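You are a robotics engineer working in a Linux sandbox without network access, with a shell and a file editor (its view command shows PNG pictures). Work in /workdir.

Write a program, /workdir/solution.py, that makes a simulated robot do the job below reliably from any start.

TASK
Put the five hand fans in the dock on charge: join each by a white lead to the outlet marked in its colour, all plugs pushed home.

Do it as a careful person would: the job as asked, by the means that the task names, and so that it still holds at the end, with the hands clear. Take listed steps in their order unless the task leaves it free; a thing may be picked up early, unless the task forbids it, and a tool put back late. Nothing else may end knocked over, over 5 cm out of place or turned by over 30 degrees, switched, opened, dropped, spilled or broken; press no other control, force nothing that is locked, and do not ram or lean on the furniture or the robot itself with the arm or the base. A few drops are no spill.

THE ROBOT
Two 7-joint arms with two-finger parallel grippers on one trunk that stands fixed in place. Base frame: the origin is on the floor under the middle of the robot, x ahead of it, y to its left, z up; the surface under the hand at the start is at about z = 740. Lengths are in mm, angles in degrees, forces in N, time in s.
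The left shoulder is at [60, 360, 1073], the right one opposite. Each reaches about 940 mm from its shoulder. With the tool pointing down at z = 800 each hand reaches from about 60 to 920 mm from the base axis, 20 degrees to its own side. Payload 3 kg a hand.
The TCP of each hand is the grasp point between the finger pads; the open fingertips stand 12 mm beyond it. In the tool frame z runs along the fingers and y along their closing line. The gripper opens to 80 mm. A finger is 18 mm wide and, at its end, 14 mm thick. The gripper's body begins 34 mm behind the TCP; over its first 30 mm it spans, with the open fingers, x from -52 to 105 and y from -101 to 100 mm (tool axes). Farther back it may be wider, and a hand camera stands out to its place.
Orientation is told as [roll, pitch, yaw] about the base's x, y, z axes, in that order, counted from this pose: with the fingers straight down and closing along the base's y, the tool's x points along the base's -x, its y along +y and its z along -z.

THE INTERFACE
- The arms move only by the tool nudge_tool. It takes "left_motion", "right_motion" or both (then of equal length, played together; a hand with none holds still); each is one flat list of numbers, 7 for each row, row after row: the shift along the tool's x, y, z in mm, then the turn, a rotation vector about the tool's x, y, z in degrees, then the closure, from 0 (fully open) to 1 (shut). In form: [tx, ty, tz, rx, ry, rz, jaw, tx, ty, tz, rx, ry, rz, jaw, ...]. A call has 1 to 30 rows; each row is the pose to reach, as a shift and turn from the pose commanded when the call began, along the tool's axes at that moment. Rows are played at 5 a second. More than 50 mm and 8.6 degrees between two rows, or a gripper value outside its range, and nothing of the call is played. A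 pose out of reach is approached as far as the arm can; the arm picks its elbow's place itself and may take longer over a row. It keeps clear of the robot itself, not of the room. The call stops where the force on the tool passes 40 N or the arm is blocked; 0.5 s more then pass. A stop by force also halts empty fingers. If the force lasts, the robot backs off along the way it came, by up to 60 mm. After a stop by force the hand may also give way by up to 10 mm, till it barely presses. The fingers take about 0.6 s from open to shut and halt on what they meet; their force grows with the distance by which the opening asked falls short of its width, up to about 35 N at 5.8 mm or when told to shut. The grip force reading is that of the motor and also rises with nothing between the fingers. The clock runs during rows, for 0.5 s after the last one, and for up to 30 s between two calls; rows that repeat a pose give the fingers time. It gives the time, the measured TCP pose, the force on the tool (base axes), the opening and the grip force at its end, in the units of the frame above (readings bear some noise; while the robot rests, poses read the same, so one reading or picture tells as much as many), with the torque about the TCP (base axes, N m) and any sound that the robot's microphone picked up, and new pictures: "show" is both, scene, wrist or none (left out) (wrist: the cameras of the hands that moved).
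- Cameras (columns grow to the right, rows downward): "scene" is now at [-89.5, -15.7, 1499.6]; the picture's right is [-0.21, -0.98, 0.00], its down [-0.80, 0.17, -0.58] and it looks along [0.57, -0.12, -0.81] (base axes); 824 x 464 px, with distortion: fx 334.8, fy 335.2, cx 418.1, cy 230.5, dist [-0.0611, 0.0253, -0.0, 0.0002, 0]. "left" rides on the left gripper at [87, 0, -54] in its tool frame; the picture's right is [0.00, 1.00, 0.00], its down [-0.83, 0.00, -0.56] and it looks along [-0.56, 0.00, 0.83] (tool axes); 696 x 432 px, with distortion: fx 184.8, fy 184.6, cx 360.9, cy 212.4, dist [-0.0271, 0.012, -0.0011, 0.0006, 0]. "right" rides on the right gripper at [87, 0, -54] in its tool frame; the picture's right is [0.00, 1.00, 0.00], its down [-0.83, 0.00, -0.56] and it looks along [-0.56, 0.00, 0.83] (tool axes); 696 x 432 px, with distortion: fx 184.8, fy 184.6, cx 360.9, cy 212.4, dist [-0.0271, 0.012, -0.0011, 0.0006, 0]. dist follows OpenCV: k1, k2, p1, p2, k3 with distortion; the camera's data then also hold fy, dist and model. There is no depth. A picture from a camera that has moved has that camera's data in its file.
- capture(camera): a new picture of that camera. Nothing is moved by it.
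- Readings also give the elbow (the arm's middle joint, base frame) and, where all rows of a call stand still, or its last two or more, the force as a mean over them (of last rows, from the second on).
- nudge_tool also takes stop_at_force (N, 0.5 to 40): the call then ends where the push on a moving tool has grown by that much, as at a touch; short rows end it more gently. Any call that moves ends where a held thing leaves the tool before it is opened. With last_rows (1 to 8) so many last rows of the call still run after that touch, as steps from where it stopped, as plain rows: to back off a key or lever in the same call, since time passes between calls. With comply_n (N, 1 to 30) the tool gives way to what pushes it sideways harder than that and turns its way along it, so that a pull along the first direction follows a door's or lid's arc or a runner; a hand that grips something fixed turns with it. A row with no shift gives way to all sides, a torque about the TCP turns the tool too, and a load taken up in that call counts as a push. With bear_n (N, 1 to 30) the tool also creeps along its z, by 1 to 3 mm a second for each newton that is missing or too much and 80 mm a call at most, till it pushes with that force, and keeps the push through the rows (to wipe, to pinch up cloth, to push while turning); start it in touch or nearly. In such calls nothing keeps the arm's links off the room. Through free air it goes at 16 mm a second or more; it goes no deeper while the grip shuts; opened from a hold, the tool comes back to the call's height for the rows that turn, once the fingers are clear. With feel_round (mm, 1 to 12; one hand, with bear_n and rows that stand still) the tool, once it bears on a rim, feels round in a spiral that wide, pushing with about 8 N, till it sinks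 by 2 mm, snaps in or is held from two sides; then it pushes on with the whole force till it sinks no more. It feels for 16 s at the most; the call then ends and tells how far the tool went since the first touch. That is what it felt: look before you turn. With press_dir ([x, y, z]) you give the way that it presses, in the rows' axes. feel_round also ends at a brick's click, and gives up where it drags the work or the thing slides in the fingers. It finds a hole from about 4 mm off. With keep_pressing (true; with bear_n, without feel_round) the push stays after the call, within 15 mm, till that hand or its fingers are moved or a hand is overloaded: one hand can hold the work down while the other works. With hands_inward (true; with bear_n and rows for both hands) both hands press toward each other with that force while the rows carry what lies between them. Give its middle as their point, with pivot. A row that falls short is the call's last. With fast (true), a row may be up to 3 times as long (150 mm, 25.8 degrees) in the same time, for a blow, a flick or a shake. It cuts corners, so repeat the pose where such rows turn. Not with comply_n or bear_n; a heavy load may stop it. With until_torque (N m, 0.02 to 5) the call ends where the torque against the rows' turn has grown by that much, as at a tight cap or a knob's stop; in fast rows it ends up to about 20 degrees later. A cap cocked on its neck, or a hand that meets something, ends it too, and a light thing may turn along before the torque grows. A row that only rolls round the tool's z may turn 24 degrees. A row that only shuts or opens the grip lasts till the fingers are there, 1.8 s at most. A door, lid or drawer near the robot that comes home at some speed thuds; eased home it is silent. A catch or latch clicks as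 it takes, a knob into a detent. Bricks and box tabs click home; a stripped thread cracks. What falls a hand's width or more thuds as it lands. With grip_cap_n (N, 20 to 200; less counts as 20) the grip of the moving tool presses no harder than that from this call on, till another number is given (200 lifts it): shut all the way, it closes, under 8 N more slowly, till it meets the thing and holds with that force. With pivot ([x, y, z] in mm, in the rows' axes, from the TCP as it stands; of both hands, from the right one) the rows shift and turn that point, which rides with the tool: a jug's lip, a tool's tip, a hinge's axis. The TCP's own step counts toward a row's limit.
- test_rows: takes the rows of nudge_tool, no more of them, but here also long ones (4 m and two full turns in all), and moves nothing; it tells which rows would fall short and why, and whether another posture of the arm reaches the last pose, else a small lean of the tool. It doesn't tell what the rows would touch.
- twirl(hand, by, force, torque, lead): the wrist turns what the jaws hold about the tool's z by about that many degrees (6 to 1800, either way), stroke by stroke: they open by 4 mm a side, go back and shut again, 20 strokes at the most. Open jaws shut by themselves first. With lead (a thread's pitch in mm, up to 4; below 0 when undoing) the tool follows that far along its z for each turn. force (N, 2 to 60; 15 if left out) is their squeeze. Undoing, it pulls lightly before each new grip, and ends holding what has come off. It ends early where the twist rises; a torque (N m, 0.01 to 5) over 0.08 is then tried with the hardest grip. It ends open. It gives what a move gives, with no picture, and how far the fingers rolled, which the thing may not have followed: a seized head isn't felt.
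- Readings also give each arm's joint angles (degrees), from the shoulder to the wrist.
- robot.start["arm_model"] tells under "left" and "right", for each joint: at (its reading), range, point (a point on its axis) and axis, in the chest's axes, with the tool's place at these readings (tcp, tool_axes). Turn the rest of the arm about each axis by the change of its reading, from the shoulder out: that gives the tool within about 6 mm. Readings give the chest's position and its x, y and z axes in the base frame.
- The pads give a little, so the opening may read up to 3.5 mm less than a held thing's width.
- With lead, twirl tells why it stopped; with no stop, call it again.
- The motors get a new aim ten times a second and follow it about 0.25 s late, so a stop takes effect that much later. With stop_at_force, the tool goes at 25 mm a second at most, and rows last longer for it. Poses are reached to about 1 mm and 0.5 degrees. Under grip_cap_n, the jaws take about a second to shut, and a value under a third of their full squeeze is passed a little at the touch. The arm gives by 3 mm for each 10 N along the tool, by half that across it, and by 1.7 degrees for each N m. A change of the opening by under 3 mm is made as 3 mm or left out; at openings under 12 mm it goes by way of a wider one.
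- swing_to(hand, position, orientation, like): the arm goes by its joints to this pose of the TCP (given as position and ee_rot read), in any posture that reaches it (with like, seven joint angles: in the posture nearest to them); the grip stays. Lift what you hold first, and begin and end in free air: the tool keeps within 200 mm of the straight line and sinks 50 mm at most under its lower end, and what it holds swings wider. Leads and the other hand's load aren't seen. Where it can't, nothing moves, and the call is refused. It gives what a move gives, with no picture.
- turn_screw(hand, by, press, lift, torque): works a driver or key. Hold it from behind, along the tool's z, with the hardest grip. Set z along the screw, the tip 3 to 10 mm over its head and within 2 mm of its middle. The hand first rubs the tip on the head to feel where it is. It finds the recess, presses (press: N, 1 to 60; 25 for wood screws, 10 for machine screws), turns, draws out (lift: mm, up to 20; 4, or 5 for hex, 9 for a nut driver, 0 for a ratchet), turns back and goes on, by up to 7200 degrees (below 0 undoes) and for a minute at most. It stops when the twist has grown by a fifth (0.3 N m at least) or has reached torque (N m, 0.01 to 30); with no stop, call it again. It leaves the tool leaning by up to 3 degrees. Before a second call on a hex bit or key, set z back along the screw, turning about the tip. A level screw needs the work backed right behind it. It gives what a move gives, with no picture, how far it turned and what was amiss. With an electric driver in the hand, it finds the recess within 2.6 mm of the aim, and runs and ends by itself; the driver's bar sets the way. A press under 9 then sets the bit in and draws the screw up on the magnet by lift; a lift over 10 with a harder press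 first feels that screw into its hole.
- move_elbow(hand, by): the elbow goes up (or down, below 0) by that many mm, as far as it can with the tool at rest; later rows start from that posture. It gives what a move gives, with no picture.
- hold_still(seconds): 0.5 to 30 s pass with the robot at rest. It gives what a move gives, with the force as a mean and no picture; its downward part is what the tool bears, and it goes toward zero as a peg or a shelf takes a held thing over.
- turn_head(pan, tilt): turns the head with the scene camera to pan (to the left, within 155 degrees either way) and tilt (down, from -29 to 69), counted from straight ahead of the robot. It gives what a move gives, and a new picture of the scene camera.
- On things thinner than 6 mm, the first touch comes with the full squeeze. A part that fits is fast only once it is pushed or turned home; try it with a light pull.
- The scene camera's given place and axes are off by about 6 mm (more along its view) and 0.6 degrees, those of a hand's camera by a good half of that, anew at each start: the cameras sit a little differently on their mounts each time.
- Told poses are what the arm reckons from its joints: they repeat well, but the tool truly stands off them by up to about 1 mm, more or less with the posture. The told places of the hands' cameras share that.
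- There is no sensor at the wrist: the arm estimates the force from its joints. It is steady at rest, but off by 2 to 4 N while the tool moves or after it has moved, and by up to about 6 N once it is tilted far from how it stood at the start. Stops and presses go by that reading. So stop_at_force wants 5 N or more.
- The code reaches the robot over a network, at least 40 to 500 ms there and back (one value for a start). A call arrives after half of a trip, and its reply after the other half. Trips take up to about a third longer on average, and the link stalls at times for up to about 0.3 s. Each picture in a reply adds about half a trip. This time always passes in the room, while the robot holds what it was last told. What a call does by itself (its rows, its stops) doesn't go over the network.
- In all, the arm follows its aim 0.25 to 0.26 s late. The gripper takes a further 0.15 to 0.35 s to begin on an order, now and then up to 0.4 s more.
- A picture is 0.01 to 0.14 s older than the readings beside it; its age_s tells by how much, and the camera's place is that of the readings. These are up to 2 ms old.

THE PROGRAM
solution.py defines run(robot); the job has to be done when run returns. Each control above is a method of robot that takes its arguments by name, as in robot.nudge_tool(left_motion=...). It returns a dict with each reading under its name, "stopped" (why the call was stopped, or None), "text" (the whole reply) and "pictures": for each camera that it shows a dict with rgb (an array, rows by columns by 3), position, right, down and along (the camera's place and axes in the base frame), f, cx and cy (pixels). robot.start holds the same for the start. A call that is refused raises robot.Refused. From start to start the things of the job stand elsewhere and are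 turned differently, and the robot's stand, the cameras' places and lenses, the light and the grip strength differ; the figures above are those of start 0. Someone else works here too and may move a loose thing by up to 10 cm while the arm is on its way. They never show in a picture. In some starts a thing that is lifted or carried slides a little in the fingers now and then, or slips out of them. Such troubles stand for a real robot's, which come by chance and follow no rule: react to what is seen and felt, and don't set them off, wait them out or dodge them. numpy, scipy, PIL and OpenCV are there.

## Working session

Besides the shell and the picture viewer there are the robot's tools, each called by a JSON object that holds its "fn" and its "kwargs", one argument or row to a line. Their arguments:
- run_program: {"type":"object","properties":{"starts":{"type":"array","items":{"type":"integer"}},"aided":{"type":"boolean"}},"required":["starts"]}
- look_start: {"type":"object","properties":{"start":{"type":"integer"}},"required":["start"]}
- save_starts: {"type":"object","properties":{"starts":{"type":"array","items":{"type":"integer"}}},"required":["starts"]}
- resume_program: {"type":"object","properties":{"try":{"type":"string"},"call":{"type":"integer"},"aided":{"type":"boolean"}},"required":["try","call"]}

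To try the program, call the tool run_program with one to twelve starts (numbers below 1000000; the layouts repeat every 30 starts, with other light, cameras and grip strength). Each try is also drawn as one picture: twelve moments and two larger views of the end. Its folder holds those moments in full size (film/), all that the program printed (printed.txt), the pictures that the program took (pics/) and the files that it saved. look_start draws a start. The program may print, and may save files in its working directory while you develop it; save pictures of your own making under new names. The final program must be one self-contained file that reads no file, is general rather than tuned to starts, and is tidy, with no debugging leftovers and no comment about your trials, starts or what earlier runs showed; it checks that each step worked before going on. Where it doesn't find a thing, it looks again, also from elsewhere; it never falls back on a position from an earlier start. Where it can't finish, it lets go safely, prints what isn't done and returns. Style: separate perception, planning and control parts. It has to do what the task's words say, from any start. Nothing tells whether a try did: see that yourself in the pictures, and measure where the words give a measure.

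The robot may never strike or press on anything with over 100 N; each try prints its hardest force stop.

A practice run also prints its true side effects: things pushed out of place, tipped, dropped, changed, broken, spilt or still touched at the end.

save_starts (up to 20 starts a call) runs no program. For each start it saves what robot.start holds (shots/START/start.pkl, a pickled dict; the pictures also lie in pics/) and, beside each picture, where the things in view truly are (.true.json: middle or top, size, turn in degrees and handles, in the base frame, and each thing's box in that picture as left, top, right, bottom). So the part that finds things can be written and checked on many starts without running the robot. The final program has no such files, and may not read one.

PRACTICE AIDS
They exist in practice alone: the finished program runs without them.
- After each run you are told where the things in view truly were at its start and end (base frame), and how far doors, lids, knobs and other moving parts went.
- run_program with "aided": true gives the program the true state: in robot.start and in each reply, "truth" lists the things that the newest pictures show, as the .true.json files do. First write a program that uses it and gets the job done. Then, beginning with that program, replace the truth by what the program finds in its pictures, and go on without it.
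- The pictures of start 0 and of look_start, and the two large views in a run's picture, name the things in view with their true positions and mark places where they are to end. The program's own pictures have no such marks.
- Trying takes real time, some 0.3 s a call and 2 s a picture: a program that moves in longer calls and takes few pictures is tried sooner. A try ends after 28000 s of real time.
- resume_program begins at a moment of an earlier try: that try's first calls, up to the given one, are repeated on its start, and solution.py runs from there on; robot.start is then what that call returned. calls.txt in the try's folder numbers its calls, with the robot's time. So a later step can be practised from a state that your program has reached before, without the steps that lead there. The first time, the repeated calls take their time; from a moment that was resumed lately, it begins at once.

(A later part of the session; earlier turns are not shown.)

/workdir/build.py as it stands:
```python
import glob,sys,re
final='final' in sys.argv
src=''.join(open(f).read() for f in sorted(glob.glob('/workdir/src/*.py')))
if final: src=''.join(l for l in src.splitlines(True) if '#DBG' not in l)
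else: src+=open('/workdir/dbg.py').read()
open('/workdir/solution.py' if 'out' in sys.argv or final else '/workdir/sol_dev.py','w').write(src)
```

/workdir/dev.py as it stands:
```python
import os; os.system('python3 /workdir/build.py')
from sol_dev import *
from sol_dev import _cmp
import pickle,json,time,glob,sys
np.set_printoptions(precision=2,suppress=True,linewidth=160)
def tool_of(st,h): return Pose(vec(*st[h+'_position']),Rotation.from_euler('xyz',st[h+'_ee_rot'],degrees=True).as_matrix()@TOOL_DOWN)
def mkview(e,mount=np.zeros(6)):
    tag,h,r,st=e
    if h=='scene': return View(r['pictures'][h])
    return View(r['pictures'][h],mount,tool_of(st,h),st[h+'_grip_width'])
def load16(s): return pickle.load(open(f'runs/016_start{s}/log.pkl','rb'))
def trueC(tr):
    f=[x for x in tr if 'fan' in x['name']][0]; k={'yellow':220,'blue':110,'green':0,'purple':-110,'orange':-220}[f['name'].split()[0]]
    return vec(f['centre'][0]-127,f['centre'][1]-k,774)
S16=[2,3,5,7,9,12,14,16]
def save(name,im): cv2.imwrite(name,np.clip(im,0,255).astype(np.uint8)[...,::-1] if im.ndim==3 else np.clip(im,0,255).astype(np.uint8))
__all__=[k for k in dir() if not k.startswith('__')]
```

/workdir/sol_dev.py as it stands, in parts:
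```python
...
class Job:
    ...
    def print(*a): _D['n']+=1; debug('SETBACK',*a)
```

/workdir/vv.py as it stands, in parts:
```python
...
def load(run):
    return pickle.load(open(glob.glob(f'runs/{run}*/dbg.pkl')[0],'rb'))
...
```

{"fn": "resume_program", "kwargs": {
  "try": "024_start9",
  "call": 325,
  "aided": true
}}

```text
start 9: the program ran to its end; ended at 723 s after 106 calls; force stops 0; side effects: none; picture: runs/030_start9/film.png
truly, at the start (base frame, mm): white lead middle [500.0, 242.0, 743.0]; large plug middle [479.0, 133.0, 744.0], turned 179.0 degrees; small plug middle [517.0, 133.0, 744.0], turned -179.0 degrees; white lead middle [452.0, 257.0, 742.0]; large plug middle [392.0, 164.0, 744.0], turned 157.0 degrees; small plug middle [427.0, 149.0, 744.0], turned 159.0 degrees; white lead middle [409.0, -111.0, 742.0]; large plug middle [416.0, 0.0, 744.0], turned -14.0 degrees; small plug middle [453.0, -9.0, 744.0], turned -14.0 degrees; white lead middle [458.0, -322.0, 742.0]; large plug middle [444.0, -212.0, 744.0], turned -3.0 degrees; small plug middle [482.0, -214.0, 744.0], turned -3.0 degrees; white lead middle [426.0, -411.0, 743.0]; large plug middle [409.0, -301.0, 744.0], turned -1.0 degrees; small plug middle [447.0, -302.0, 744.0], turned -2.0 degrees; orange hand fan middle [647.0, -280.0, 769.0], turned -90.0 degrees
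truly, at the end (base frame, mm): white lead middle [592.0, 89.0, 799.0]; large plug middle [520.0, 30.0, 788.0], turned 90.0 degrees; small plug middle [638.0, 50.0, 794.0], turned 91.0 degrees; white lead middle [452.0, 257.0, 742.0]; large plug middle [392.0, 164.0, 744.0], turned 157.0 degrees; small plug middle [427.0, 149.0, 744.0], turned 159.0 degrees; white lead middle [415.0, -27.0, 742.0]; large plug middle [399.0, 94.0, 744.0], turned -3.0 degrees; small plug middle [483.0, 63.0, 744.0], turned -13.0 degrees; white lead middle [458.0, -322.0, 742.0]; large plug middle [444.0, -212.0, 744.0], turned -3.0 degrees; small plug middle [482.0, -214.0, 744.0], turned -3.0 degrees; white lead middle [426.0, -411.0, 743.0]; large plug middle [409.0, -301.0, 744.0], turned -1.0 degrees; small plug middle [447.0, -302.0, 744.0], turned -2.0 degrees; yellow hand fan middle [646.0, 160.0, 769.0], turned -90.0 degrees
ok True setbacks 1
```

```bash
cd /workdir; grep -v joints runs/030_start9/log.txt | cut -c1-170 | head -70
```

```text
[586] survey 0 [5, 6, 7, 8, 9] 9 plugs; l[460. 135. 748.] h172 r90 p-0 s0.67 e[-0.8 -0.5  0. ] tilt90
[586]   leads [-36,-153 -74,-150 d12c] [-94,209 -128,223 d9c] [-37,120 -123,163 d15c] [-71,-239 -109,-238 d16c] *[- -60,195 d38]
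[586] carry large 0.0 [460.2 135.1 755.2] [-8.  0.  0.] [377.7 -30.2 744. ] -0.0
[596] close 10 l[460. 135. 748.] h172 r90 p-0 s0.67 e[-0.8 -0.5  0. ] tilt90
[600] down 0.12 [0.6 1.4 1.2]
[602] grip 8.4
[607] down 3.76 [ 0.5 -0.1 -0.4]
[607] SETBACK Trying again: the large plug stood on its edge.
[620] survey 1 [11, 12, 13, 14, 15] 9 plugs; 
[620]   leads [-36,-152 -74,-151 d12c] [-37,121 -123,163 d23c] [-94,209 -128,223 d5c] [-71,-240 -109,-238 d13c] *[- -132,28 d36]
[620] carry large 2.7 [394.7 -25.7 754.7] [38.7 15.   0. ] [377.9  -0.2 744. ] 15.0
[632] close 16 l[389. -31. 745.] h-142 r0 p-0 s0.60 e[ 2.3 -0.1  2.5] tilt82
[636] down 0.34 [-1.3 -1.4  0.9]
[638] grip 16.3
[642] down 0.74 [ 1.  -0.5  1. ]
[647] caged 17 None
[661] survey 2 [18, 19, 20, 21, 22] 9 plugs; 
[661]   leads [-37,-152 -75,-151 d9c] [-94,209 -128,223 d7c] [-37,122 -121,153 d26c] [-72,-240 -110,-238 d11c] *[- -152,53 d33]
[661] carry large 2.5 [359.1 -12.  752.7] [33.5  0.   0. ] [448.5 104.4 744. ] 60.0
[672] close 23 l[367.  -7. 744.] h-147 r0 p-0 s0.73 e[-1.7 -0.2  0.5] tilt89
[677] down 0.26 [ 0.3 -0.8  0. ]
[678] grip 16.1
[684] down 0.69 [0.4 0.9 1.7]
[688] caged 24 l[451. 110. 745.] h-105 r0 p-0 s0.73 e[-0.7  1.2 -0.5] tilt90
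[691] down 0.14 [0.7 0.5 0.9]
[693] grip 16.3
[701] held 25 l[521.  29. 876.] h-107 r73 p-90 s0.49 e[-0.1 -0.9 -0.5] tilt1
[701] held change [ 0.8 -0.  -0. ] [-0.   0.1  0.6] 16.3
[701] hole -0.25
[706] aim (0, 0) [-0.1  0.5  2.8]
[710]    ! heard: snap
[710] push [-0.5  0.1 -8.1] [ 0.7 -0.2 -0.7] ['snap'] 16.3
[713] after 26
[722] final 31
```

```bash
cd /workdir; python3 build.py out
```

```text
(no output)
```

{"fn": "run_program", "kwargs": {
  "starts": [0,2,5,6,8,9,12,15],
  "aided": true
}}

```text
start 0: the program ran to its end; ended at 1861 s after 1067 calls; force stops 2, the hardest at 51 N; side effects: none; picture: runs/031_start0/film.png
truly, at the start (base frame, mm): white lead middle [469.0, 284.0, 742.0]; large plug middle [478.0, 170.0, 744.0], turned -171.0 degrees; small plug middle [513.0, 188.0, 744.0], turned -169.0 degrees; white lead middle [440.0, 307.0, 743.0]; large plug middle [400.0, 208.0, 744.0], turned 175.0 degrees; small plug middle [424.0, 196.0, 744.0], turned 162.0 degrees; white lead middle [362.0, -39.0, 742.0]; large plug middle [400.0, 65.0, 744.0], turned -30.0 degrees; small plug middle [433.0, 46.0, 744.0], turned -30.0 degrees; white lead middle [491.0, -382.0, 743.0]; large plug middle [516.0, -266.0, 744.0], turned -15.0 degrees; small plug middle [532.0, -293.0, 744.0], turned -8.0 degrees; white lead middle [433.0, -429.0, 745.0]; large plug middle [390.0, -329.0, 744.0], turned 22.0 degrees; small plug middle [328.0, -411.0, 730.0], turned 122.0 degrees; yellow hand fan middle [647.0, 160.0, 769.0], turned -90.0 degrees
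truly, at the end (base frame, mm): white lead middle [594.0, 98.0, 810.0]; large plug middle [520.0, 30.0, 788.0], turned 90.0 degrees; small plug middle [637.0, 49.0, 794.0], turned 91.0 degrees; white lead middle [562.0, 110.0, 830.0]; large plug middle [521.0, -15.0, 788.0], turned 91.0 degrees; small plug middle [637.0, 160.0, 794.0], turned 91.0 degrees; white lead middle [593.0, -116.0, 802.0]; large plug middle [520.0, -60.0, 788.0], turned 89.0 degrees; small plug middle [637.0, -60.0, 794.0], turned 89.0 degrees; white lead middle [434.0, -358.0, 756.0]; large plug middle [396.0, -191.0, 748.0], turned -149.0 degrees; small plug middle [398.0, -492.0, 744.0], turned -94.0 degrees; white lead middle [462.0, -308.0, 765.0]; large plug middle [519.0, -152.0, 789.0], turned 90.0 degrees; small plug middle [338.0, -435.0, 741.0], turned -68.0 degrees; purple hand fan middle [427.0, -405.0, 761.0], turned 44.0 degrees
seated 8 setbacks 17

start 2: the program ran to its end; ended at 943 s after 546 calls; force stops 2, the hardest at 40 N; side effects: none; picture: runs/031_start2/film.png
truly, at the start (base frame, mm): white lead middle [550.0, 382.0, 742.0]; large plug middle [531.0, 273.0, 744.0], turned -180.0 degrees; small plug middle [569.0, 273.0, 744.0], turned -180.0 degrees; white lead middle [431.0, 359.0, 742.0]; large plug middle [446.0, 249.0, 744.0], turned -162.0 degrees; small plug middle [482.0, 261.0, 744.0], turned -162.0 degrees; white lead middle [492.0, 4.0, 742.0]; large plug middle [468.0, 112.0, 744.0], turned 3.0 degrees; small plug middle [506.0, 114.0, 744.0], turned 3.0 degrees; white lead middle [571.0, -277.0, 742.0]; large plug middle [537.0, -174.0, 744.0], turned 14.0 degrees; small plug middle [574.0, -165.0, 744.0],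 turned 14.0 degrees; white lead middle [454.0, -269.0, 742.0]; large plug middle [458.0, -158.0, 744.0], turned -12.0 degrees; small plug middle [496.0, -166.0, 744.0], turned -12.0 degrees; yellow hand fan middle [697.0, 260.0, 769.0], turned -90.0 degrees
truly, at the end (base frame, mm): white lead middle [615.0, 204.0, 810.0]; large plug middle [570.0, 85.0, 788.0], turned 90.0 degrees; small plug middle [687.0, 260.0, 794.0], turned 91.0 degrees; white lead middle [643.0, 200.0, 810.0]; large plug middle [570.0, 130.0, 788.0], turned 91.0 degrees; small plug middle [687.0, 149.0, 794.0], turned 90.0 degrees; white lead middle [644.0, -20.0, 810.0]; large plug middle [570.0, 40.0, 788.0], turned 90.0 degrees; small plug middle [688.0, 40.0, 794.0], turned 90.0 degrees; white lead middle [614.0, -126.0, 809.0]; large plug middle [570.0, -5.0, 788.0], turned 90.0 degrees; small plug middle [688.0, -180.0, 794.0], turned 90.0 degrees; white lead middle [642.0, -122.0, 809.0]; large plug middle [570.0, -50.0, 788.0], turned 90.0 degrees; small plug middle [687.0, -69.0, 794.0], turned 89.0 degrees; yellow hand fan middle [697.0, 260.0, 769.0], turned -90.0 degrees
seated 10 setbacks 0

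start 5: the program ran to its end; ended at 957 s after 485 calls; force stops 0; side effects: none; picture: runs/031_start5/film.png
truly, at the start (base frame, mm): white lead middle [455.0, 226.0, 742.0]; large plug middle [426.0, 119.0, 744.0], turned 175.0 degrees; small plug middle [464.0, 116.0, 744.0], turned 175.0 degrees; white lead middle [334.0, 199.0, 742.0]; large plug middle [347.0, 89.0, 744.0], turned -164.0 degrees; small plug middle [383.0, 100.0, 744.0], turned -164.0 degrees; white lead middle [380.0, -138.0, 742.0]; large plug middle [361.0, -60.0, 744.0], turned 25.0 degrees; small plug middle [395.0, -44.0, 744.0], turned 25.0 degrees; white lead middle [482.0, -354.0, 742.0]; large plug middle [434.0, -262.0, 744.0], turned 33.0 degrees; small plug middle [466.0, -241.0, 744.0], turned 33.0 degrees; white lead middle [352.0, -325.0, 742.0]; large plug middle [351.0, -214.0, 745.0], turned -9.0 degrees; small plug middle [388.0, -220.0, 744.0], turned -9.0 degrees; yellow hand fan middle [597.0, 160.0, 769.0], turned -90.0 degrees
truly, at the end (base frame, mm): white lead middle [515.0, 104.0, 808.0]; large plug middle [470.0, -15.0, 788.0], turned 90.0 degrees; small plug middle [588.0, 159.0, 794.0], turned 90.0 degrees; white lead middle [541.0, 100.0, 807.0]; large plug middle [470.0, 30.0, 788.0], turned 91.0 degrees; small plug middle [587.0, 50.0, 794.0], turned 91.0 degrees; white lead middle [541.0, -115.0, 812.0]; large plug middle [470.0, -60.0, 788.0], turned 91.0 degrees; small plug middle [587.0, -61.0, 794.0], turned 90.0 degrees; white lead middle [508.0, -224.0, 809.0]; large plug middle [469.0, -105.0, 788.0], turned 90.0 degrees; small plug middle [586.0, -280.0, 794.0], turned 90.0 degrees; white lead middle [542.0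, -221.0, 807.0]; large plug middle [470.0, -150.0, 788.0], turned 90.0 degrees; small plug middle [586.0, -170.0, 794.0], turned 89.0 degrees; orange hand fan middle [596.0, -280.0, 769.0], turned -90.0 degrees
seated 10 setbacks 0

start 6: the program ran to its end; ended at 1401 s after 837 calls; force stops 1, the hardest at 40 N; side effects: none; picture: runs/031_start6/film.png
truly, at the start (base frame, mm): white lead middle [433.0, 317.0, 742.0]; large plug middle [421.0, 207.0, 744.0], turned -176.0 degrees; small plug middle [459.0, 209.0, 744.0], turned -176.0 degrees; white lead middle [325.0, 308.0, 742.0]; large plug middle [335.0, 198.0, 744.0], turned -165.0 degrees; small plug middle [372.0, 207.0, 744.0], turned -165.0 degrees; white lead middle [347.0, -8.0, 742.0]; large plug middle [351.0, 103.0, 744.0], turned -12.0 degrees; small plug middle [388.0, 95.0, 744.0], turned -12.0 degrees; white lead middle [414.0, -222.0, 742.0]; large plug middle [392.0, -113.0, 744.0], turned 1.0 degrees; small plug middle [430.0, -112.0, 744.0], turned 1.0 degrees; white lead middle [324.0, -283.0, 742.0]; large plug middle [336.0, -173.0, 744.0], turned -16.0 degrees; small plug middle [373.0, -183.0, 744.0], turned -16.0 degrees; yellow hand fan middle [597.0, 260.0, 769.0], turned -90.0 degrees
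truly, at the end (base frame, mm): white lead middle [511.0, 201.0, 809.0]; large plug middle [471.0, 85.0, 788.0], turned 89.0 degrees; small plug middle [586.0, 260.0, 794.0], turned 92.0 degrees; white lead middle [538.0, 202.0, 807.0]; large plug middle [470.0, 131.0, 789.0], turned 90.0 degrees; small plug middle [587.0, 150.0, 794.0], turned 92.0 degrees; white lead middle [540.0, -21.0, 811.0]; large plug middle [470.0, 40.0, 788.0], turned 90.0 degrees; small plug middle [587.0, 40.0, 794.0], turned 89.0 degrees; white lead middle [514.0, -124.0, 808.0]; large plug middle [470.0, -5.0, 788.0], turned 90.0 degrees; small plug middle [586.0, -180.0, 794.0], turned 89.0 degrees; white lead middle [536.0, -123.0, 809.0]; large plug middle [470.0, -50.0, 788.0], turned 90.0 degrees; small plug middle [586.0, -70.0, 794.0], turned 88.0 degrees; yellow hand fan middle [596.0, 259.0, 769.0], turned -90.0 degrees
seated 10 setbacks 4

start 8: the program ran to its end; ended at 1713 s after 1497 calls; force stops 11, the hardest at 60 N; side effects: none; picture: runs/031_start8/film.png
truly, at the start (base frame, mm): white lead middle [411.0, 353.0, 742.0]; large plug middle [384.0, 246.0, 744.0], turned 176.0 degrees; small plug middle [422.0, 243.0, 744.0], turned 176.0 degrees; white lead middle [330.0, 402.0, 742.0]; large plug middle [310.0, 294.0, 744.0], turned 180.0 degrees; small plug middle [348.0, 293.0, 744.0], turned 180.0 degrees; white lead middle [332.0, 69.0, 742.0]; large plug middle [302.0, 176.0, 744.0], turned 6.0 degrees; small plug middle [340.0, 180.0, 744.0], turned 6.0 degrees; white lead middle [399.0, -238.0, 743.0]; large plug middle [386.0, -132.0, 744.0], turned -4.0 degrees; small plug middle [424.0, -126.0, 744.0], turned -6.0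 degrees; white lead middle [360.0, -320.0, 743.0]; large plug middle [315.0, -213.0, 744.0], turned 14.0 degrees; small plug middle [360.0, -214.0, 744.0], turned 16.0 degrees; orange hand fan middle [547.0, -180.0, 769.0], turned -90.0 degrees
truly, at the end (base frame, mm): white lead middle [467.0, -98.0, 814.0]; large plug middle [420.0, -5.0, 788.0], turned -91.0 degrees; small plug middle [537.0, -180.0, 794.0], turned -90.0 degrees; white lead middle [488.0, 201.0, 813.0]; large plug middle [419.0, 130.0, 788.0], turned 90.0 degrees; small plug middle [537.0, 151.0, 794.0], turned 90.0 degrees; white lead middle [491.0, -22.0, 813.0]; large plug middle [420.0, 40.0, 788.0], turned 90.0 degrees; small plug middle [537.0, 40.0, 794.0], turned 89.0 degrees; white lead middle [239.0, -28.0, 713.0]; large plug middle [276.0, 44.0, 748.0], turned 134.0 degrees; small plug middle [294.0, -38.0, 747.0], turned -88.0 degrees; white lead middle [460.0, -101.0, 801.0]; large plug middle [420.0, -50.0, 788.0], turned 90.0 degrees; small plug middle [537.0, -71.0, 794.0], turned 88.0 degrees; yellow hand fan middle [547.0, 260.0, 769.0], turned -90.0 degrees
seated 8 setbacks 18

start 9: the program ran to its end; ended at 1141 s after 694 calls; force stops 2, the hardest at 40 N; side effects: none; picture: runs/031_start9/film.png
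truly, at the start (base frame, mm): white lead middle [500.0, 242.0, 743.0]; large plug middle [479.0, 133.0, 744.0], turned 179.0 degrees; small plug middle [517.0, 133.0, 744.0], turned -179.0 degrees; white lead middle [452.0, 257.0, 742.0]; large plug middle [392.0, 164.0, 744.0], turned 157.0 degrees; small plug middle [427.0, 149.0, 744.0], turned 159.0 degrees; white lead middle [409.0, -111.0, 742.0]; large plug middle [416.0, 0.0, 744.0], turned -14.0 degrees; small plug middle [453.0, -9.0, 744.0], turned -14.0 degrees; white lead middle [458.0, -322.0, 742.0]; large plug middle [444.0, -212.0, 744.0], turned -3.0 degrees; small plug middle [482.0, -214.0, 744.0], turned -3.0 degrees; white lead middle [426.0, -411.0, 743.0]; large plug middle [409.0, -301.0, 744.0], turned -1.0 degrees; small plug middle [447.0, -302.0, 744.0], turned -2.0 degrees; orange hand fan middle [647.0, -280.0, 769.0], turned -90.0 degrees
truly, at the end (base frame, mm): white lead middle [566.0, 103.0, 808.0]; large plug middle [520.0, -15.0, 788.0], turned 90.0 degrees; small plug middle [638.0, 159.0, 794.0], turned 91.0 degrees; white lead middle [588.0, 100.0, 811.0]; large plug middle [519.0, 30.0, 788.0], turned 90.0 degrees; small plug middle [637.0, 49.0, 794.0], turned 92.0 degrees; white lead middle [590.0, -121.0, 813.0]; large plug middle [520.0, -60.0, 788.0], turned 90.0 degrees; small plug middle [638.0, -59.0, 794.0], turned 89.0 degrees; white lead middle [579.0, -212.0, 802.0]; large plug middle [520.0, -105.0, 788.0], turned 90.0 degrees; small plug middle [646.0, -252.0, 801.0], turned 59.0 degrees; white lead middle [587.0, -199.0, 786.0]; large plug middle [519.0, -150.0, 788.0], turned 91.0 degrees; small plug middle [637.0, -170.0, 794.0], turned 89.0 degrees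; orange hand fan middle [653.0, -256.0, 775.0], turned -120.0 degrees
seated 10 setbacks 3

start 12: the program ran to its end; ended at 1163 s after 664 calls; force stops 0; side effects: none; picture: runs/031_start12/film.png
truly, at the start (base frame, mm): white lead middle [578.0, 284.0, 743.0]; large plug middle [528.0, 185.0, 745.0], turned 164.0 degrees; small plug middle [567.0, 173.0, 744.0], turned 163.0 degrees; white lead middle [528.0, 189.0, 742.0]; large plug middle [446.0, 114.0, 744.0], turned 142.0 degrees; small plug middle [476.0, 91.0, 744.0], turned 143.0 degrees; white lead middle [478.0, -186.0, 742.0]; large plug middle [459.0, -87.0, 744.0], turned 21.0 degrees; small plug middle [494.0, -73.0, 744.0], turned 21.0 degrees; white lead middle [534.0, -313.0, 742.0]; large plug middle [497.0, -207.0, 744.0], turned 4.0 degrees; small plug middle [535.0, -204.0, 744.0], turned 3.0 degrees; white lead middle [481.0, -422.0, 742.0]; large plug middle [456.0, -314.0, 744.0], turned 3.0 degrees; small plug middle [494.0, -312.0, 744.0], turned 3.0 degrees; yellow hand fan middle [697.0, 160.0, 769.0], turned -90.0 degrees
truly, at the end (base frame, mm): white lead middle [661.0, 44.0, 829.0]; large plug middle [570.0, -15.0, 788.0], turned -90.0 degrees; small plug middle [688.0, 160.0, 794.0], turned -91.0 degrees; white lead middle [632.0, 89.0, 796.0]; large plug middle [570.0, 30.0, 788.0], turned 90.0 degrees; small plug middle [687.0, 49.0, 794.0], turned 90.0 degrees; white lead middle [627.0, -124.0, 817.0]; large plug middle [570.0, -60.0, 788.0], turned 89.0 degrees; small plug middle [687.0, -60.0, 794.0], turned 89.0 degrees; white lead middle [616.0, -225.0, 807.0]; large plug middle [569.0, -105.0, 788.0], turned 90.0 degrees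; small plug middle [687.0, -279.0, 794.0], turned 90.0 degrees; white lead middle [640.0, -222.0, 810.0]; large plug middle [570.0, -150.0, 788.0], turned 90.0 degrees; small plug middle [687.0, -170.0, 794.0], turned 89.0 degrees; orange hand fan middle [696.0, -279.0, 769.0], turned -90.0 degrees
seated 10 setbacks 6

start 15: the program ran to its end; ended at 1931 s after 1110 calls; force stops 5, the hardest at 50 N; side effects: none; picture: runs/031_start15/film.png
truly, at the start (base frame, mm): white lead middle [486.0, 404.0, 744.0]; large plug middle [487.0, 293.0, 745.0], turned -170.0 degrees; small plug middle [524.0, 300.0, 744.0], turned -171.0 degrees; white lead middle [467.0, 347.0, 743.0]; large plug middle [391.0, 266.0, 744.0], turned 149.0 degrees; small plug middle [424.0, 246.0, 744.0], turned 147.0 degrees; white lead middle [458.0, -2.0, 750.0]; large plug middle [414.0, 30.0, 744.0], turned 29.0 degrees; small plug middle [448.0, 48.0, 744.0], turned 28.0 degrees; white lead middle [512.0, -218.0, 742.0]; large plug middle [490.0, -109.0, 744.0], turned 2.0 degrees; small plug middle [528.0, -108.0, 744.0], turned 2.0 degrees; white lead middle [407.0, -182.0, 742.0]; large plug middle [411.0, -71.0, 744.0], turned -12.0 degrees; small plug middle [448.0, -78.0, 744.0], turned -12.0 degrees; yellow hand fan middle [647.0, 310.0, 769.0], turned -90.0 degrees
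truly, at the end (base frame, mm): white lead middle [496.0, 29.0, 777.0]; large plug middle [419.0, 83.0, 752.0], turned -144.0 degrees; white lead middle [597.0, 47.0, 802.0]; large plug middle [644.0, 147.0, 752.0], turned 3.0 degrees; small plug middle [559.0, -35.0, 790.0], turned 108.0 degrees; white lead middle [504.0, -147.0, 772.0]; large plug middle [540.0, -43.0, 754.0], turned -108.0 degrees; small plug middle [430.0, -150.0, 785.0], turned 128.0 degrees; white lead middle [464.0, -37.0, 767.0]; large plug middle [520.0, 90.0, 788.0], turned 90.0 degrees; small plug middle [501.0, -172.0, 744.0], turned -108.0 degrees; white lead middle [585.0, -44.0, 796.0]; large plug middle [520.0, 1.0, 788.0], turned 91.0 degrees; small plug middle [637.0, -19.0, 794.0], turned 90.0 degrees; yellow hand fan middle [647.0, 310.0, 769.0], turned -90.0 degrees; green hand fan middle [438.0, -143.0, 761.0], turned -52.0 degrees
seated 6 setbacks 23
```

```bash
cd /workdir; cp -r src src_031; cat > lg.py <<'E'
# compact log: python3 lg.py RUN t0 t1 [width]
import sys,re,glob
r=glob.glob(f'runs/{sys.argv[1]}')[0]; t0,t1=float(sys.argv[2]),float(sys.argv[3]); w=int(sys.argv[4]) if len(sys.argv)>4 else 130
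for l in open(r+'/log.txt'):
    m=re.match(r'\[(\d+)\] +(.*)',l)
    if not m or not t0<=int(m[1])<=t1: continue
    s=re.sub(r' +',' ',m[2]).replace('[ ','[').replace('. ',' ').replace('Trying again: ','')
    if s.startswith(('joints','held change','hole','aim (0, 0)','! heard: snap','held ')): continue
    if s.startswith('down') and abs(float(s.split()[1]))<1.3: continue
    if s.startswith('survey'): s=re.sub(r'\[(\d+), .*?\] ',r'v\1 ',s,1); s=re.sub(r' e\[.*?\]','',s)
    if s.startswith('! stopped in row'): s=re.sub(r'\(.*?hand\): the force on the tool passed its limit','',s)[:40]
    print(m[1],s[:w])
E
python3 lg.py 031_start0 500 1250
```

```text
510 grip 1.6
523 after 85
544 survey 10 v86 7 plugs; l[515 -264 745.] h76 r0 p0 s0.57 tilt90
544 leads *[-85,108 -140,170 d59c] [11,-232 -129,-268 d30c] [17,298 -139,269 d106]
544 carry small 0.0 [434.5 49.3 753.2] [59.5 0 0 ] [405.8 61.1 743.7] 75.0
554 close 91 s[434 48 744.] h-120 r0 p-0 s0.93 e[-0.8 0.2 -0.2] tilt90
558 down 1.81 [-1.9 0.4 1.2]
560 grip 11.8
565 down 1.98 [-1.5 1.9 -0.6]
569 caged 92 None
585 survey 11 v93 7 plugs; l[515 -264 745.] h76 r0 p0 s0.55 tilt90
585 leads *[-113,124 -141,170 d15c] [11,-232 -130,-268 d31c] [17,298 -139,269 d93]
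585 carry small 0.0 [406.6 65.6 753.2] [60 0 0.] [375.8 46.1 743.7] 15.0
594 close 98 s[406 65 744.] h-121 r0 p0 s0.93 e[-0.5 1 -0.2] tilt90
600 grip 12.1
610 caged 99 s[375 46 744.] h-155 r0 p0 s0.89 e[-0.3 1.5 0.3] tilt90
614 grip 12.1
629 push [-0.3 -0.1 -7 ] [-1.5 2.6 3.7] ['snap'] 12.1
633 after 101
645 survey 12 v102 6 plugs; 
645 leads [18,299 -139,269 d30c] [11,-231 -129,-267 d27c] *[- -77,161 d45] [- -4,-204 d60]
645 carry large 0.0 [442.6 102.1 753.2] [0.1 0 0 ] [405.9 106.1 744.5] -0.0
653 close 107 l[440 102 745.] h180 r0 p0 s0.81 e[-2.9 -0 -1 ] tilt90
660 grip 16.1
668 caged 108 l[409 107 744.] h179 r0 p0 s0.81 e[-1 1.5 -0.5] tilt90
673 grip 16.4
688 push [-0.1 -1 -10.4] [2.6 5.2 22.8] ['snap'] 16.4
692 after 110
692 FAN 3 -170.0
712 survey 13 v111 5 plugs; 
712 leads [18,299 -138,269 d27c] *[12,-232 -129,-269 d31c] [- -3,-205 d60]
730 cord [[9.0, -257.0, -30.0], [3.0, -287.0, -32.0], [-2.0, -316.0, -32.0], [-10.0, -345.0, -32.0], [-25.0, -371.0, -28.0]] 0.94
730 haul 55.0 6.59 [519 -366.9 751.6] 79.39 [424.4 -285.3 743.4] -75.0
739 ! stopped in row 4  at 40 N (the reading
741 grip 1.6
758 after 121
775 survey 14 v122 5 plugs; l[503 -281 745.] h56 r0 p0 s0.57 tilt90
775 leads *[-84,-223 -140,-258 d63c] [19,299 -139,269 d26c]
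775 carry small 0.0 [434.8 -284.2 752.8] [-63.5 0 0 ] [425.5 -255.3 743.4] -75.0
784 close 127 s[434 -283 744.] h117 r0 p-0 s0.93 e[-1.2 -0.8 0.1] tilt90
791 grip 12.1
800 caged 128 s[427 -258 743.] h104 r0 p-0 s0.86 e[0.9 -0.1 0.6] tilt88
804 grip 12.1
821 push [-0.3 0.3 -7.3] [-0.1 -0.3 4.2] ['snap'] 12.1
824 after 130
837 survey 15 v131 4 plugs; l[513 -261 745.] h44 r0 p0 s0.55 tilt90
837 leads [18,299 -138,269 d23c] *[- -154,-251 d35]
848 close 136 l[364 -312 745.] h119 r0 p-0 s0.83 e[0.7 0 -0.6] tilt90
854 grip 16.4
870 push [-0.2 0.4 -8.2] [-2 3.2 3 ] ['snap'] 16.4
873 after 138
873 FAN 0 -170.0
893 survey 16 v139 3 plugs; 
893 leads *[18,299 -139,269 d15c] [- 4,-145 d60]
908 cord [[37.0, 318.0, -31.0], [52.0, 342.0, -26.0], [51.0, 371.0, -17.0], [51.0, 399.0, -7.0], [33.0, 420.0, -13.0]] 0.94
908 haul 25.0 7.38 [569 273.7 752 ] 68.98 [435 196 743.7] 60.0
919 grip 1.9
935 after 149
950 survey 17 v150 3 plugs; 
950 leads *[-90,263 -144,265 d37c] [- 4,-145 d60]
950 carry small 0.0 [429.8 204.9 753.2] [39 0 0.] [406 166.1 743.7] 45.0
960 close 155 s[429 205 744.] h-141 r0 p-0 s0.94 e[-1.7 1 -0.2] tilt90
966 grip 12.1
975 caged 156 s[417 174 744.] h-155 r0 p0 s0.87 e[-0.5 0.8 -0.2] tilt90
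978 caged 157 s[417 175 744.] h-155 r0 p0 s0.87 e[-0.3 0.9 -0.2] tilt90
982 grip 12.1
999 push [-0.1 0 -7 ] [0.5 0.7 1 ] ['snap'] 12.1
1003 after 159
1015 survey 18 v160 2 plugs; 
1015 leads *[- -93,257 d45] [- 4,-145 d60]
1024 close 165 l[426 199 745.] h-176 r0 p-0 s0.84 e[-0.6 1 -1 ] tilt90
1030 grip 16.4
1046 push [0.7 -0.5 -9.5] [1.3 2.5 1 ] ['snap'] 16.1
1049 after 167
1049 FAN 4 -170.0
1069 survey 19 v168 1 plugs; l[524 -206 745.] h43 r0 p0 s0.58 tilt90
1069 leads *[- 4,-145 d60]
1069 SETBACK the small plug isn't in sight.
1088 survey 20 v173 2 plugs; s[599 257 747.] h61 r90 p-0 s0.55 FALSE / l[524 -207 745.] h45 r0 p-0 s0.51 tilt90
1088 SETBACK no lead is in sight.
1110 survey 21 v178 1 plugs; 
1110 leads *[- 4,-145 d60]
1127 cord [[120.0, -113.0, 57.0], [113.0, -140.0, 64.0], [105.0, -168.0, 55.0], [93.0, -193.0, 45.0], [80.0, -219.0, 38.0], [66.0, -245
1127 haul 35.0 8.5 [632.4 -201.3 840.4] 74.86 [414.7 -210.3 743.4] -60.0
1137 down -1.4 [-1.5 1.6 0.5]
1139 grip 1.6
1160 after 189
1179 survey 22 v190 1 plugs; 
1179 leads *[- 3,-143 d60]
1179 SETBACK the small plug isn't in sight.
1209 survey 23 v196 3 plugs; s[613 288 745.] h41 r78 p-0 s0.54 FALSE / s[585 255 747.] h67 r90 p-0 s0.53 FALSE / l[522 -202 745.] h37 r
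1209 SETBACK no lead is in sight.
1232 survey 24 v202 0 plugs; 
1232 SETBACK no lead is in sight./workdir/lg.py:10: DeprecationWarning: 'count' is passed as positional argument
  if s.startswith('survey'): s=re.sub(r'\[(\d+), .*?\] ',r'v\1 ',s,1); s=re.sub(r' e\[.*?\]','',s)
```

```bash
cd /workdir; sed -i "s/r'v\\\\1 ',s,1)/r'v\\\\1 ',s,count=1)/" lg.py; python3 lg.py 031_start9 740 1250 110; echo; python3 - <<'E'
import pickle,numpy as np
for s in (9,15,8):
    D=pickle.load(open(f'runs/031_start{s}/dbg.pkl','rb')); last={}
    for i,v in enumerate(D['views']):
        for x in v['truth']:
            if 'fan' in x['name']:
                c=np.array(x['centre'])
                if x['name'] in last and np.linalg.norm(c-last[x['name']])>2.5: print(s,i,round(v['t']),x['name'],c-last[x['name']])
                last[x['name']]=c
E
```

```text
745 survey 15 v118 3 plugs; 
745 leads *[-2,191 -40,193 d33c] [- -156,-59 d60]
745 carry large 0.0 [480.7 132.7 752.5] [77.9 0 0 ] [398.6 104.8 743.8] 75.0
755 close 123 l[481 132 744.] h-102 r0 p0 s0.67 e[-1.8 -0.1 -0.2] tilt90
761 grip 16.1
780 survey 16 v124 3 plugs; 
780 leads *[-3,189 -121,165 d14c] [- -156,-59 d60]
780 carry small 0.75 [518 123.7 752.5] [-86.8 0 0 ] [488.9 149.3 743 ] 90.0
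791 close 129 s[518 129 743.] h-87 r0 p-0 s0.82 e[-0.6 0.4 0.5] tilt90
797 grip 12.1
816 survey 17 v130 3 plugs; 
816 leads *[-31,206 -121,167 d14c] [- -156,-59 d60]
826 close 135 s[489 145 743.] h-81 r0 p-0 s0.95 e[-1.4 1.1 0.5] tilt90
833 grip 12.1
849 push [0.7 -0.7 -6.9] [-3.7 1.3 1.6] ['snap'] 12.1
852 after 137
863 survey 18 v138 2 plugs; 
863 leads *[- -73,184 d42] [- -156,-60 d60]
863 carry large 0.75 [451.7 126 752.5] [28.9 0 0 ] [438.9 149.5 743.8] 30.0
872 close 143 l[447 123 744.] h-151 r0 p-0 s0.78 e[-1.3 -0.4 -0.2] tilt90
878 grip 16.1
885 caged 144 l[439 149 744.] h-150 r0 p-0 s0.65 e[-1.3 0 0.3] tilt90
889 grip 16.3
904 push [-0.4 -0.4 -8 ] [-3.5 1.1 -0.1] ['snap'] 16.3
907 after 146
907 FAN 4 -168.0
925 survey 19 v147 1 plugs; 
925 leads *[- -156,-60 d60]
925 SETBACK the small plug isn't in sight.
943 survey 20 v152 1 plugs; 
943 leads *[- -156,-60 d60]
960 cord [[29.0, -177.0, -20.0], [-0.0, -184.0, -24.0], [-30.0, -186.0, -27.0], [-58.0, -194.0, -29.0], [-73.0, -2
960 haul 75.0 7.24 [480.9 -245.8 752 ] 12.1 [447.7 -195 743.7] -105.0
968 ! stopped in row 5  at 40 N (the reading
970 grip 1.8
987 after 162
1001 survey 21 v163 2 plugs; 
1001 leads *[-76,-119 -142,-112 d61c]
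1012 close 168 s[444 -179 744.] h84 r0 p-0 s0.95 e[-0.4 1.3 -0.2] tilt90
1018 grip 12.1
1035 ! right hand out of reach, approached as far as the arm can: row 14 (row 14: joint 6 at its end (1 is at the s
1035 push [-0.1 -0.2 -6.8] [2.5 -2 11.5] ['snap'] 12.1
1038 after 170
1049 survey 22 v171 1 plugs; 
1049 leads *[- -65,-154 d49]
1049 cord [[-41.0, -168.0, -29.0], [-15.0, -184.0, -29.0], [6.0, -204.0, -25.0], [18.0, -231.0, -22.0], [30.0, -258
1049 haul 55.0 17.16 [521.3 -255.6 754.9] -50.63 [437.7 -270 744.5] -30.0
1062 down -2.16 [4 0 2.3]
1064 grip 2.0
1080 after 176
1094 survey 23 v177 1 plugs; 
1094 leads *[- -80,-207 d41]
1102 close 182 l[440 -267 745.] h159 r0 p-0 s0.87 e[0.9 -0.1 0 ] tilt88
1108 grip 16.3
1124 push [-0.4 -0.6 -8.4] [0.1 -1.6 1.8] ['snap'] 16.3
1126 after 184
1136 final 189

9 185 1129 orange hand fan [ 6. 24.  6.]
15 27 164 green hand fan [-63.  22.  17.]
15 28 166 green hand fan [-86.  29.   8.]
15 29 169 green hand fan [ 13. -76.  12.]
15 30 171 green hand fan [ -55. -159.  -30.]
15 31 173 green hand fan [  81. -124.   -6.]
15 32 189 green hand fan [ 3. -4. -7.]
15 64 348 green hand fan [ 2. -4.  1.]
15 105 596 green hand fan [-8. -6. -2.]
15 111 626 green hand fan [  1. -15.   0.]
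15 120 674 green hand fan [13. 20. -1.]
15 175 1022 green hand fan [-24.  22.   0.]
15 198 1117 green hand fan [2. 3. 0.]
15 304 1505 green hand fan [-2.  3.  0.]
15 335 1651 blue hand fan [ -85. -117.   15.]
15 338 1661 blue hand fan [13. -2.  0.]
15 339 1664 blue hand fan [ -25. -114.   12.]
15 343 1684 blue hand fan [ 25. -51. -18.]
15 344 1686 blue hand fan [-4. 22.  5.]
15 345 1688 blue hand fan [-2. -2. -2.]
15 355 1726 green hand fan [ 2. -2.  0.]
15 373 1835 blue hand fan [-2.  2.  1.]
```

```bash
cd /workdir; python3 lg.py 031_start15 90 200 120; python3 - <<'E'
import pickle,numpy as np
for s,ids in ((9,range(183,188)),(15,list(range(25,33))+list(range(332,340)))):
    D=pickle.load(open(f'runs/031_start{s}/dbg.pkl','rb')); print(s,[(i,D['views'][i]['opening']) for i in ids])
E
python3 vv.py 031_start9 3 0.75 - 183 184 185; cp v/m.png v/m1.png;  python3 vv.py 031_start15 3 0.75 - 25 26 27 332 333 334; python3 -c "
import cv2,numpy as np;cv2.imwrite('v/m.png',np.vstack([cv2.imread('v/m1.png'),cv2.imread('v/m.png')]))"
```

```text
100 survey 1 v18 10 plugs; 
100 leads *[-72,-41 -105,-60 d82] [-71,-168 -109,-161 d17c] [-96,154 -128,173 d15c] [7,-197 -30,-198 d11c] [4,208 -32,200 d5
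100 carry small 0.0 [448.1 47.1 752.7] [-61.7 0 0 ] [386.7 88.9 743.3] -105.0
119 close 23 s[447 48 744.] h118 r0 p-0 s0.91 e[-0.4 -0.4 0.2] tilt90
125 grip 12.2
135 caged 24 s[387 89 743.] h74 r0 p0 s0.87 e[0.6 0.6 0.7] tilt90
139 grip 12.2
157 push [-0.8 1.1 -6.4] [-5.3 -3.3 23.5] ['snap'] 12.2
161 after 26
173 survey 2 v27 6 plugs; s[449 -79 744.] h78 r0 p-0 s0.56 tilt90
173 leads [-96,154 -128,174 d13c] [4,208 -32,201 d51c] [-71,-168 -109,-161 d97] *[- - d60]
173 SETBACK the large plug isn't in sight.
198 survey 3 v32 8 plugs; s[582 -297 747.] h-64 r90 p-0 s0.42 FALSE
198 leads [-96,154 -128,174 d15c] [4,208 -32,201 d49c] [-8,-206 -109,-160 d114] [18,-203 - d60] *[- - d60]
9 [(183, 16.3), (184, 25.3), (185, 0.0), (186, 0.0), (187, 0.0)]
15 [(25, 12.2), (26, 21.0), (27, 1.5), (28, 1.5), (29, 1.5), (30, 1.3), (31, 1.3), (32, 0.0), (332, 0.0), (333, 0.0), (334, 0.0), (335, 1.7), (336, 2.9), (337, 2.9), (338, 2.9), (339, 2.9)]
```

View /workdir/v/m.png

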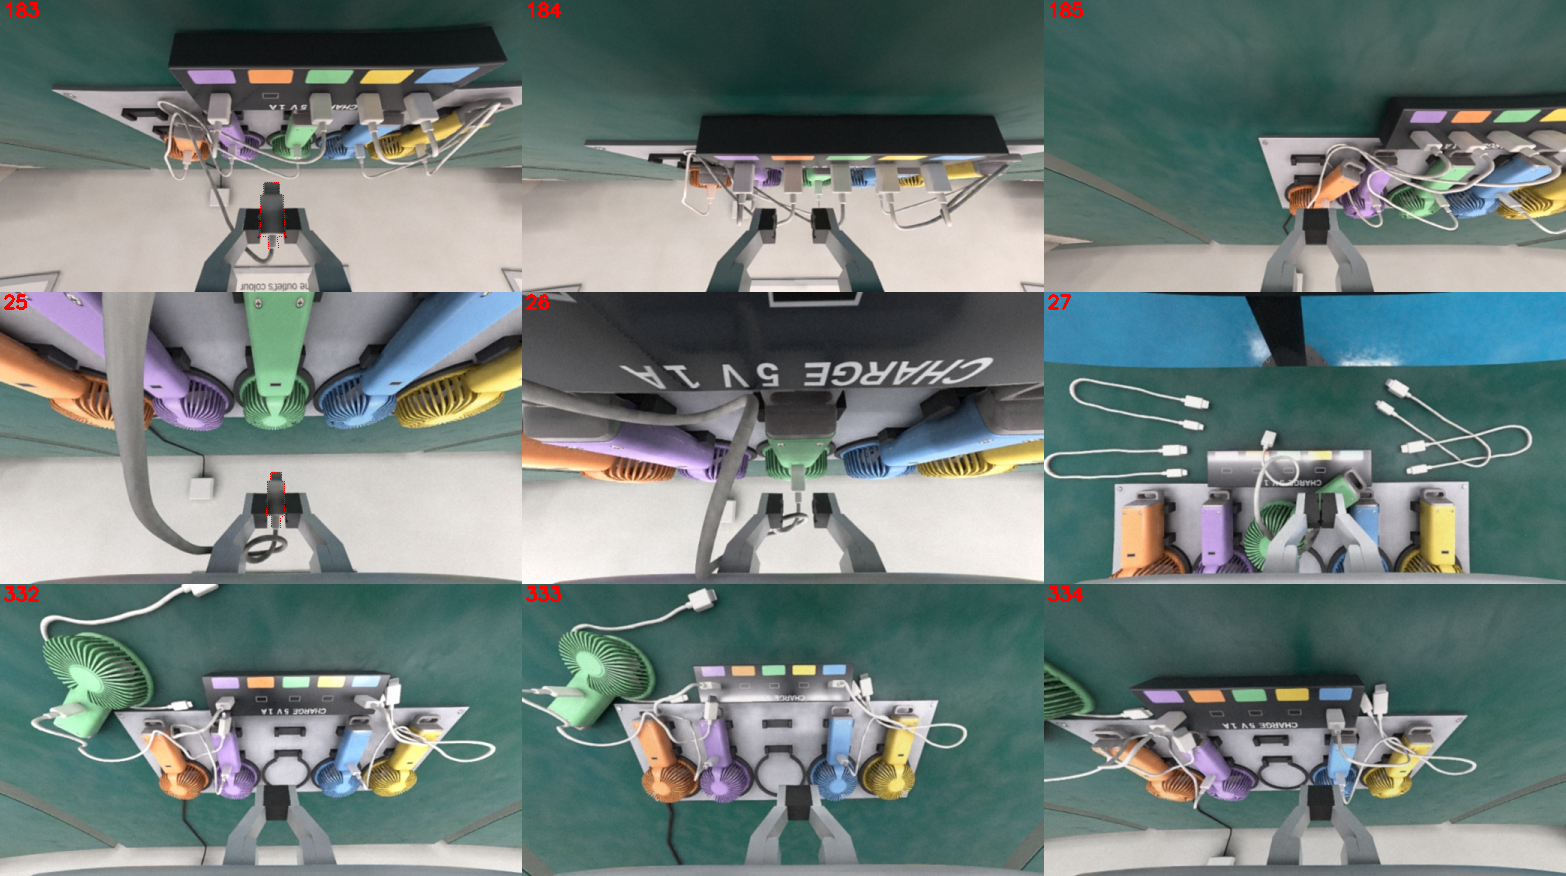

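```bash
cd /workdir; python3 vv.py 031_start9 3 1.3 150,60,560,380 169 170 174 176 180 182
```

```text
(no output)
```

View /workdir/v/m.png

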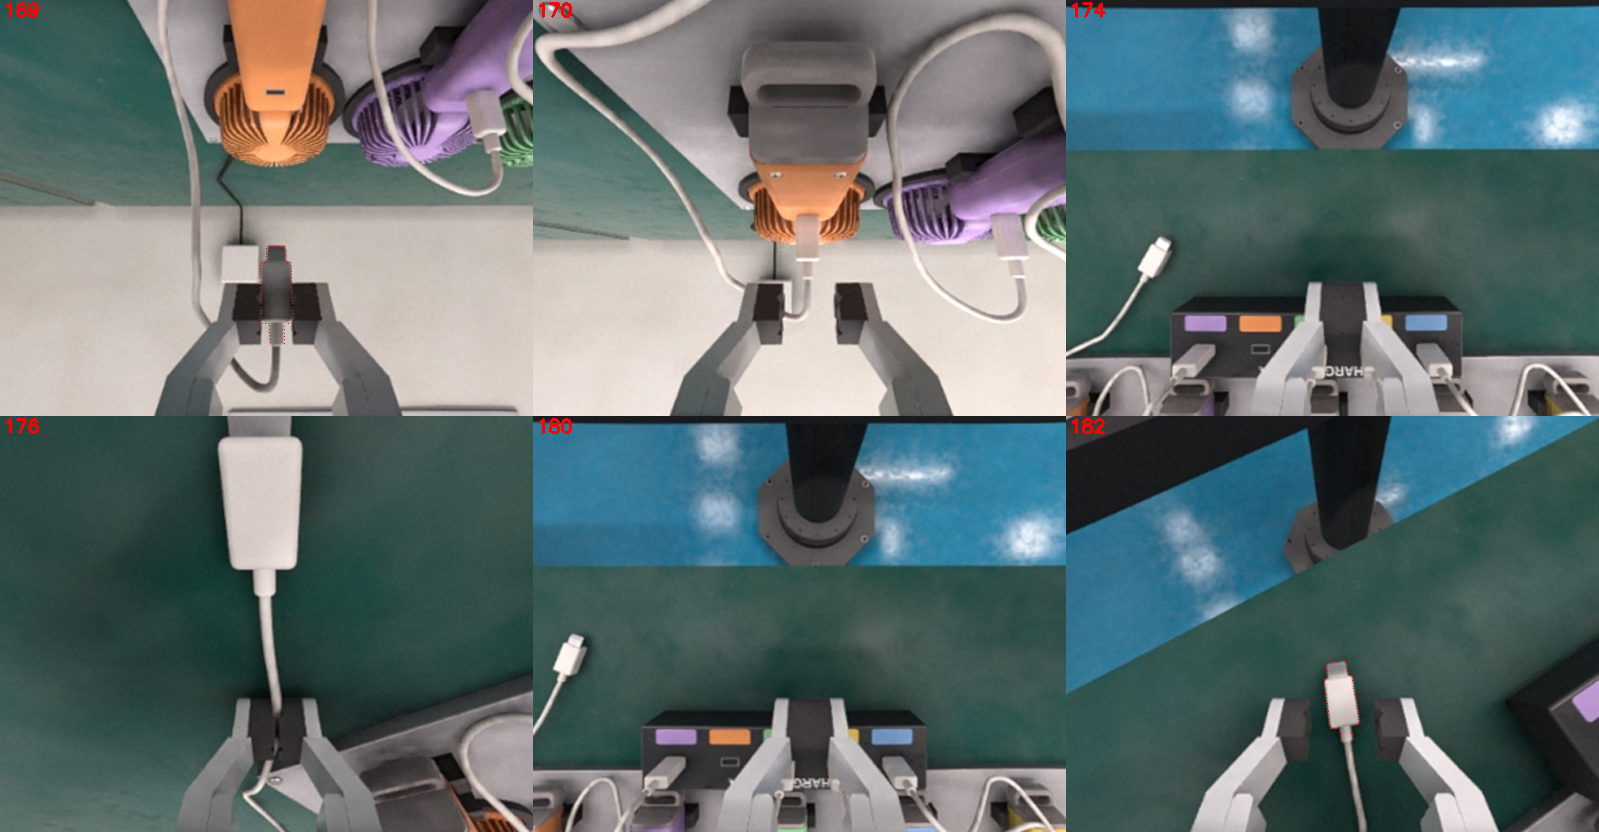

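```bash
cd /workdir
cat d9.py | head -20; python3 - <<'E'
import pickle,numpy as np
for s in (2,5,6,9,12):
    D=pickle.load(open(f'runs/031_start{s}/dbg.pkl','rb'))
    print(s,sorted({int(x['foot_top_z'][1]-774) for v in D['views'][-5:] for x in v['truth'] if 'lead' in x['name']}))
E
for s in 0 8 15; do python3 d9.py 031_start$s -520,520 0 >/dev/null; cp v/m.png v/m$s.png; done; python3 -c "
import cv2,numpy as np;im=np.vstack([cv2.imread(f'v/m{s}.png') for s in (0,8,15)]);print(im.shape);cv2.imwrite('v/m.png',im)"
```

```text
# d9.py RUN k1 k2.. : rectified survey pictures side by side
from vv import *
D=load(sys.argv[1]); ims=[]
y0,y1=(float(a) for a in sys.argv[2].split(','))
for k in map(int,sys.argv[3:]):
    e=D['surveys'][k]; d=e['dock']; dock=Dock(Pose(d[0],d[1]),d[2],d[3],d[4]); vs=[view_of(D,i) for i in e['views']]
    g=plane_grid(dock.frame,np.arange(170,-200,-1.),np.arange(y1,y0,-1.),-31); im=np.zeros(g.shape,np.float32); best=np.full(g.shape[:2],np.inf)
    for v in vs:
        r=v.camera.p-g; c=np.where(v.sees(g),(r**2).sum(2)/r[...,2],np.inf); b=c<best; best[b]=c[b]; im[b]=v.sample(g)[b]
    im=im.astype(np.uint8); cv2.putText(im,f"{k} t{e['t']:.0f}",(3,16),0,.6,(255,0,0),2); ims.append(im)
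c=max(1,int(1300/(y1-y0))); c=min(c,len(ims)); ims+=[ims[0]*0]*(-len(ims)%c); save('v/m.png',np.vstack([np.hstack(ims[i:i+c]) for i in range(0,len(ims),c)]))
(1110, 1040, 3)Traceback (most recent call last):
  File "<stdin>", line 4, in <module>
KeyError: 'foot_top_z'
```

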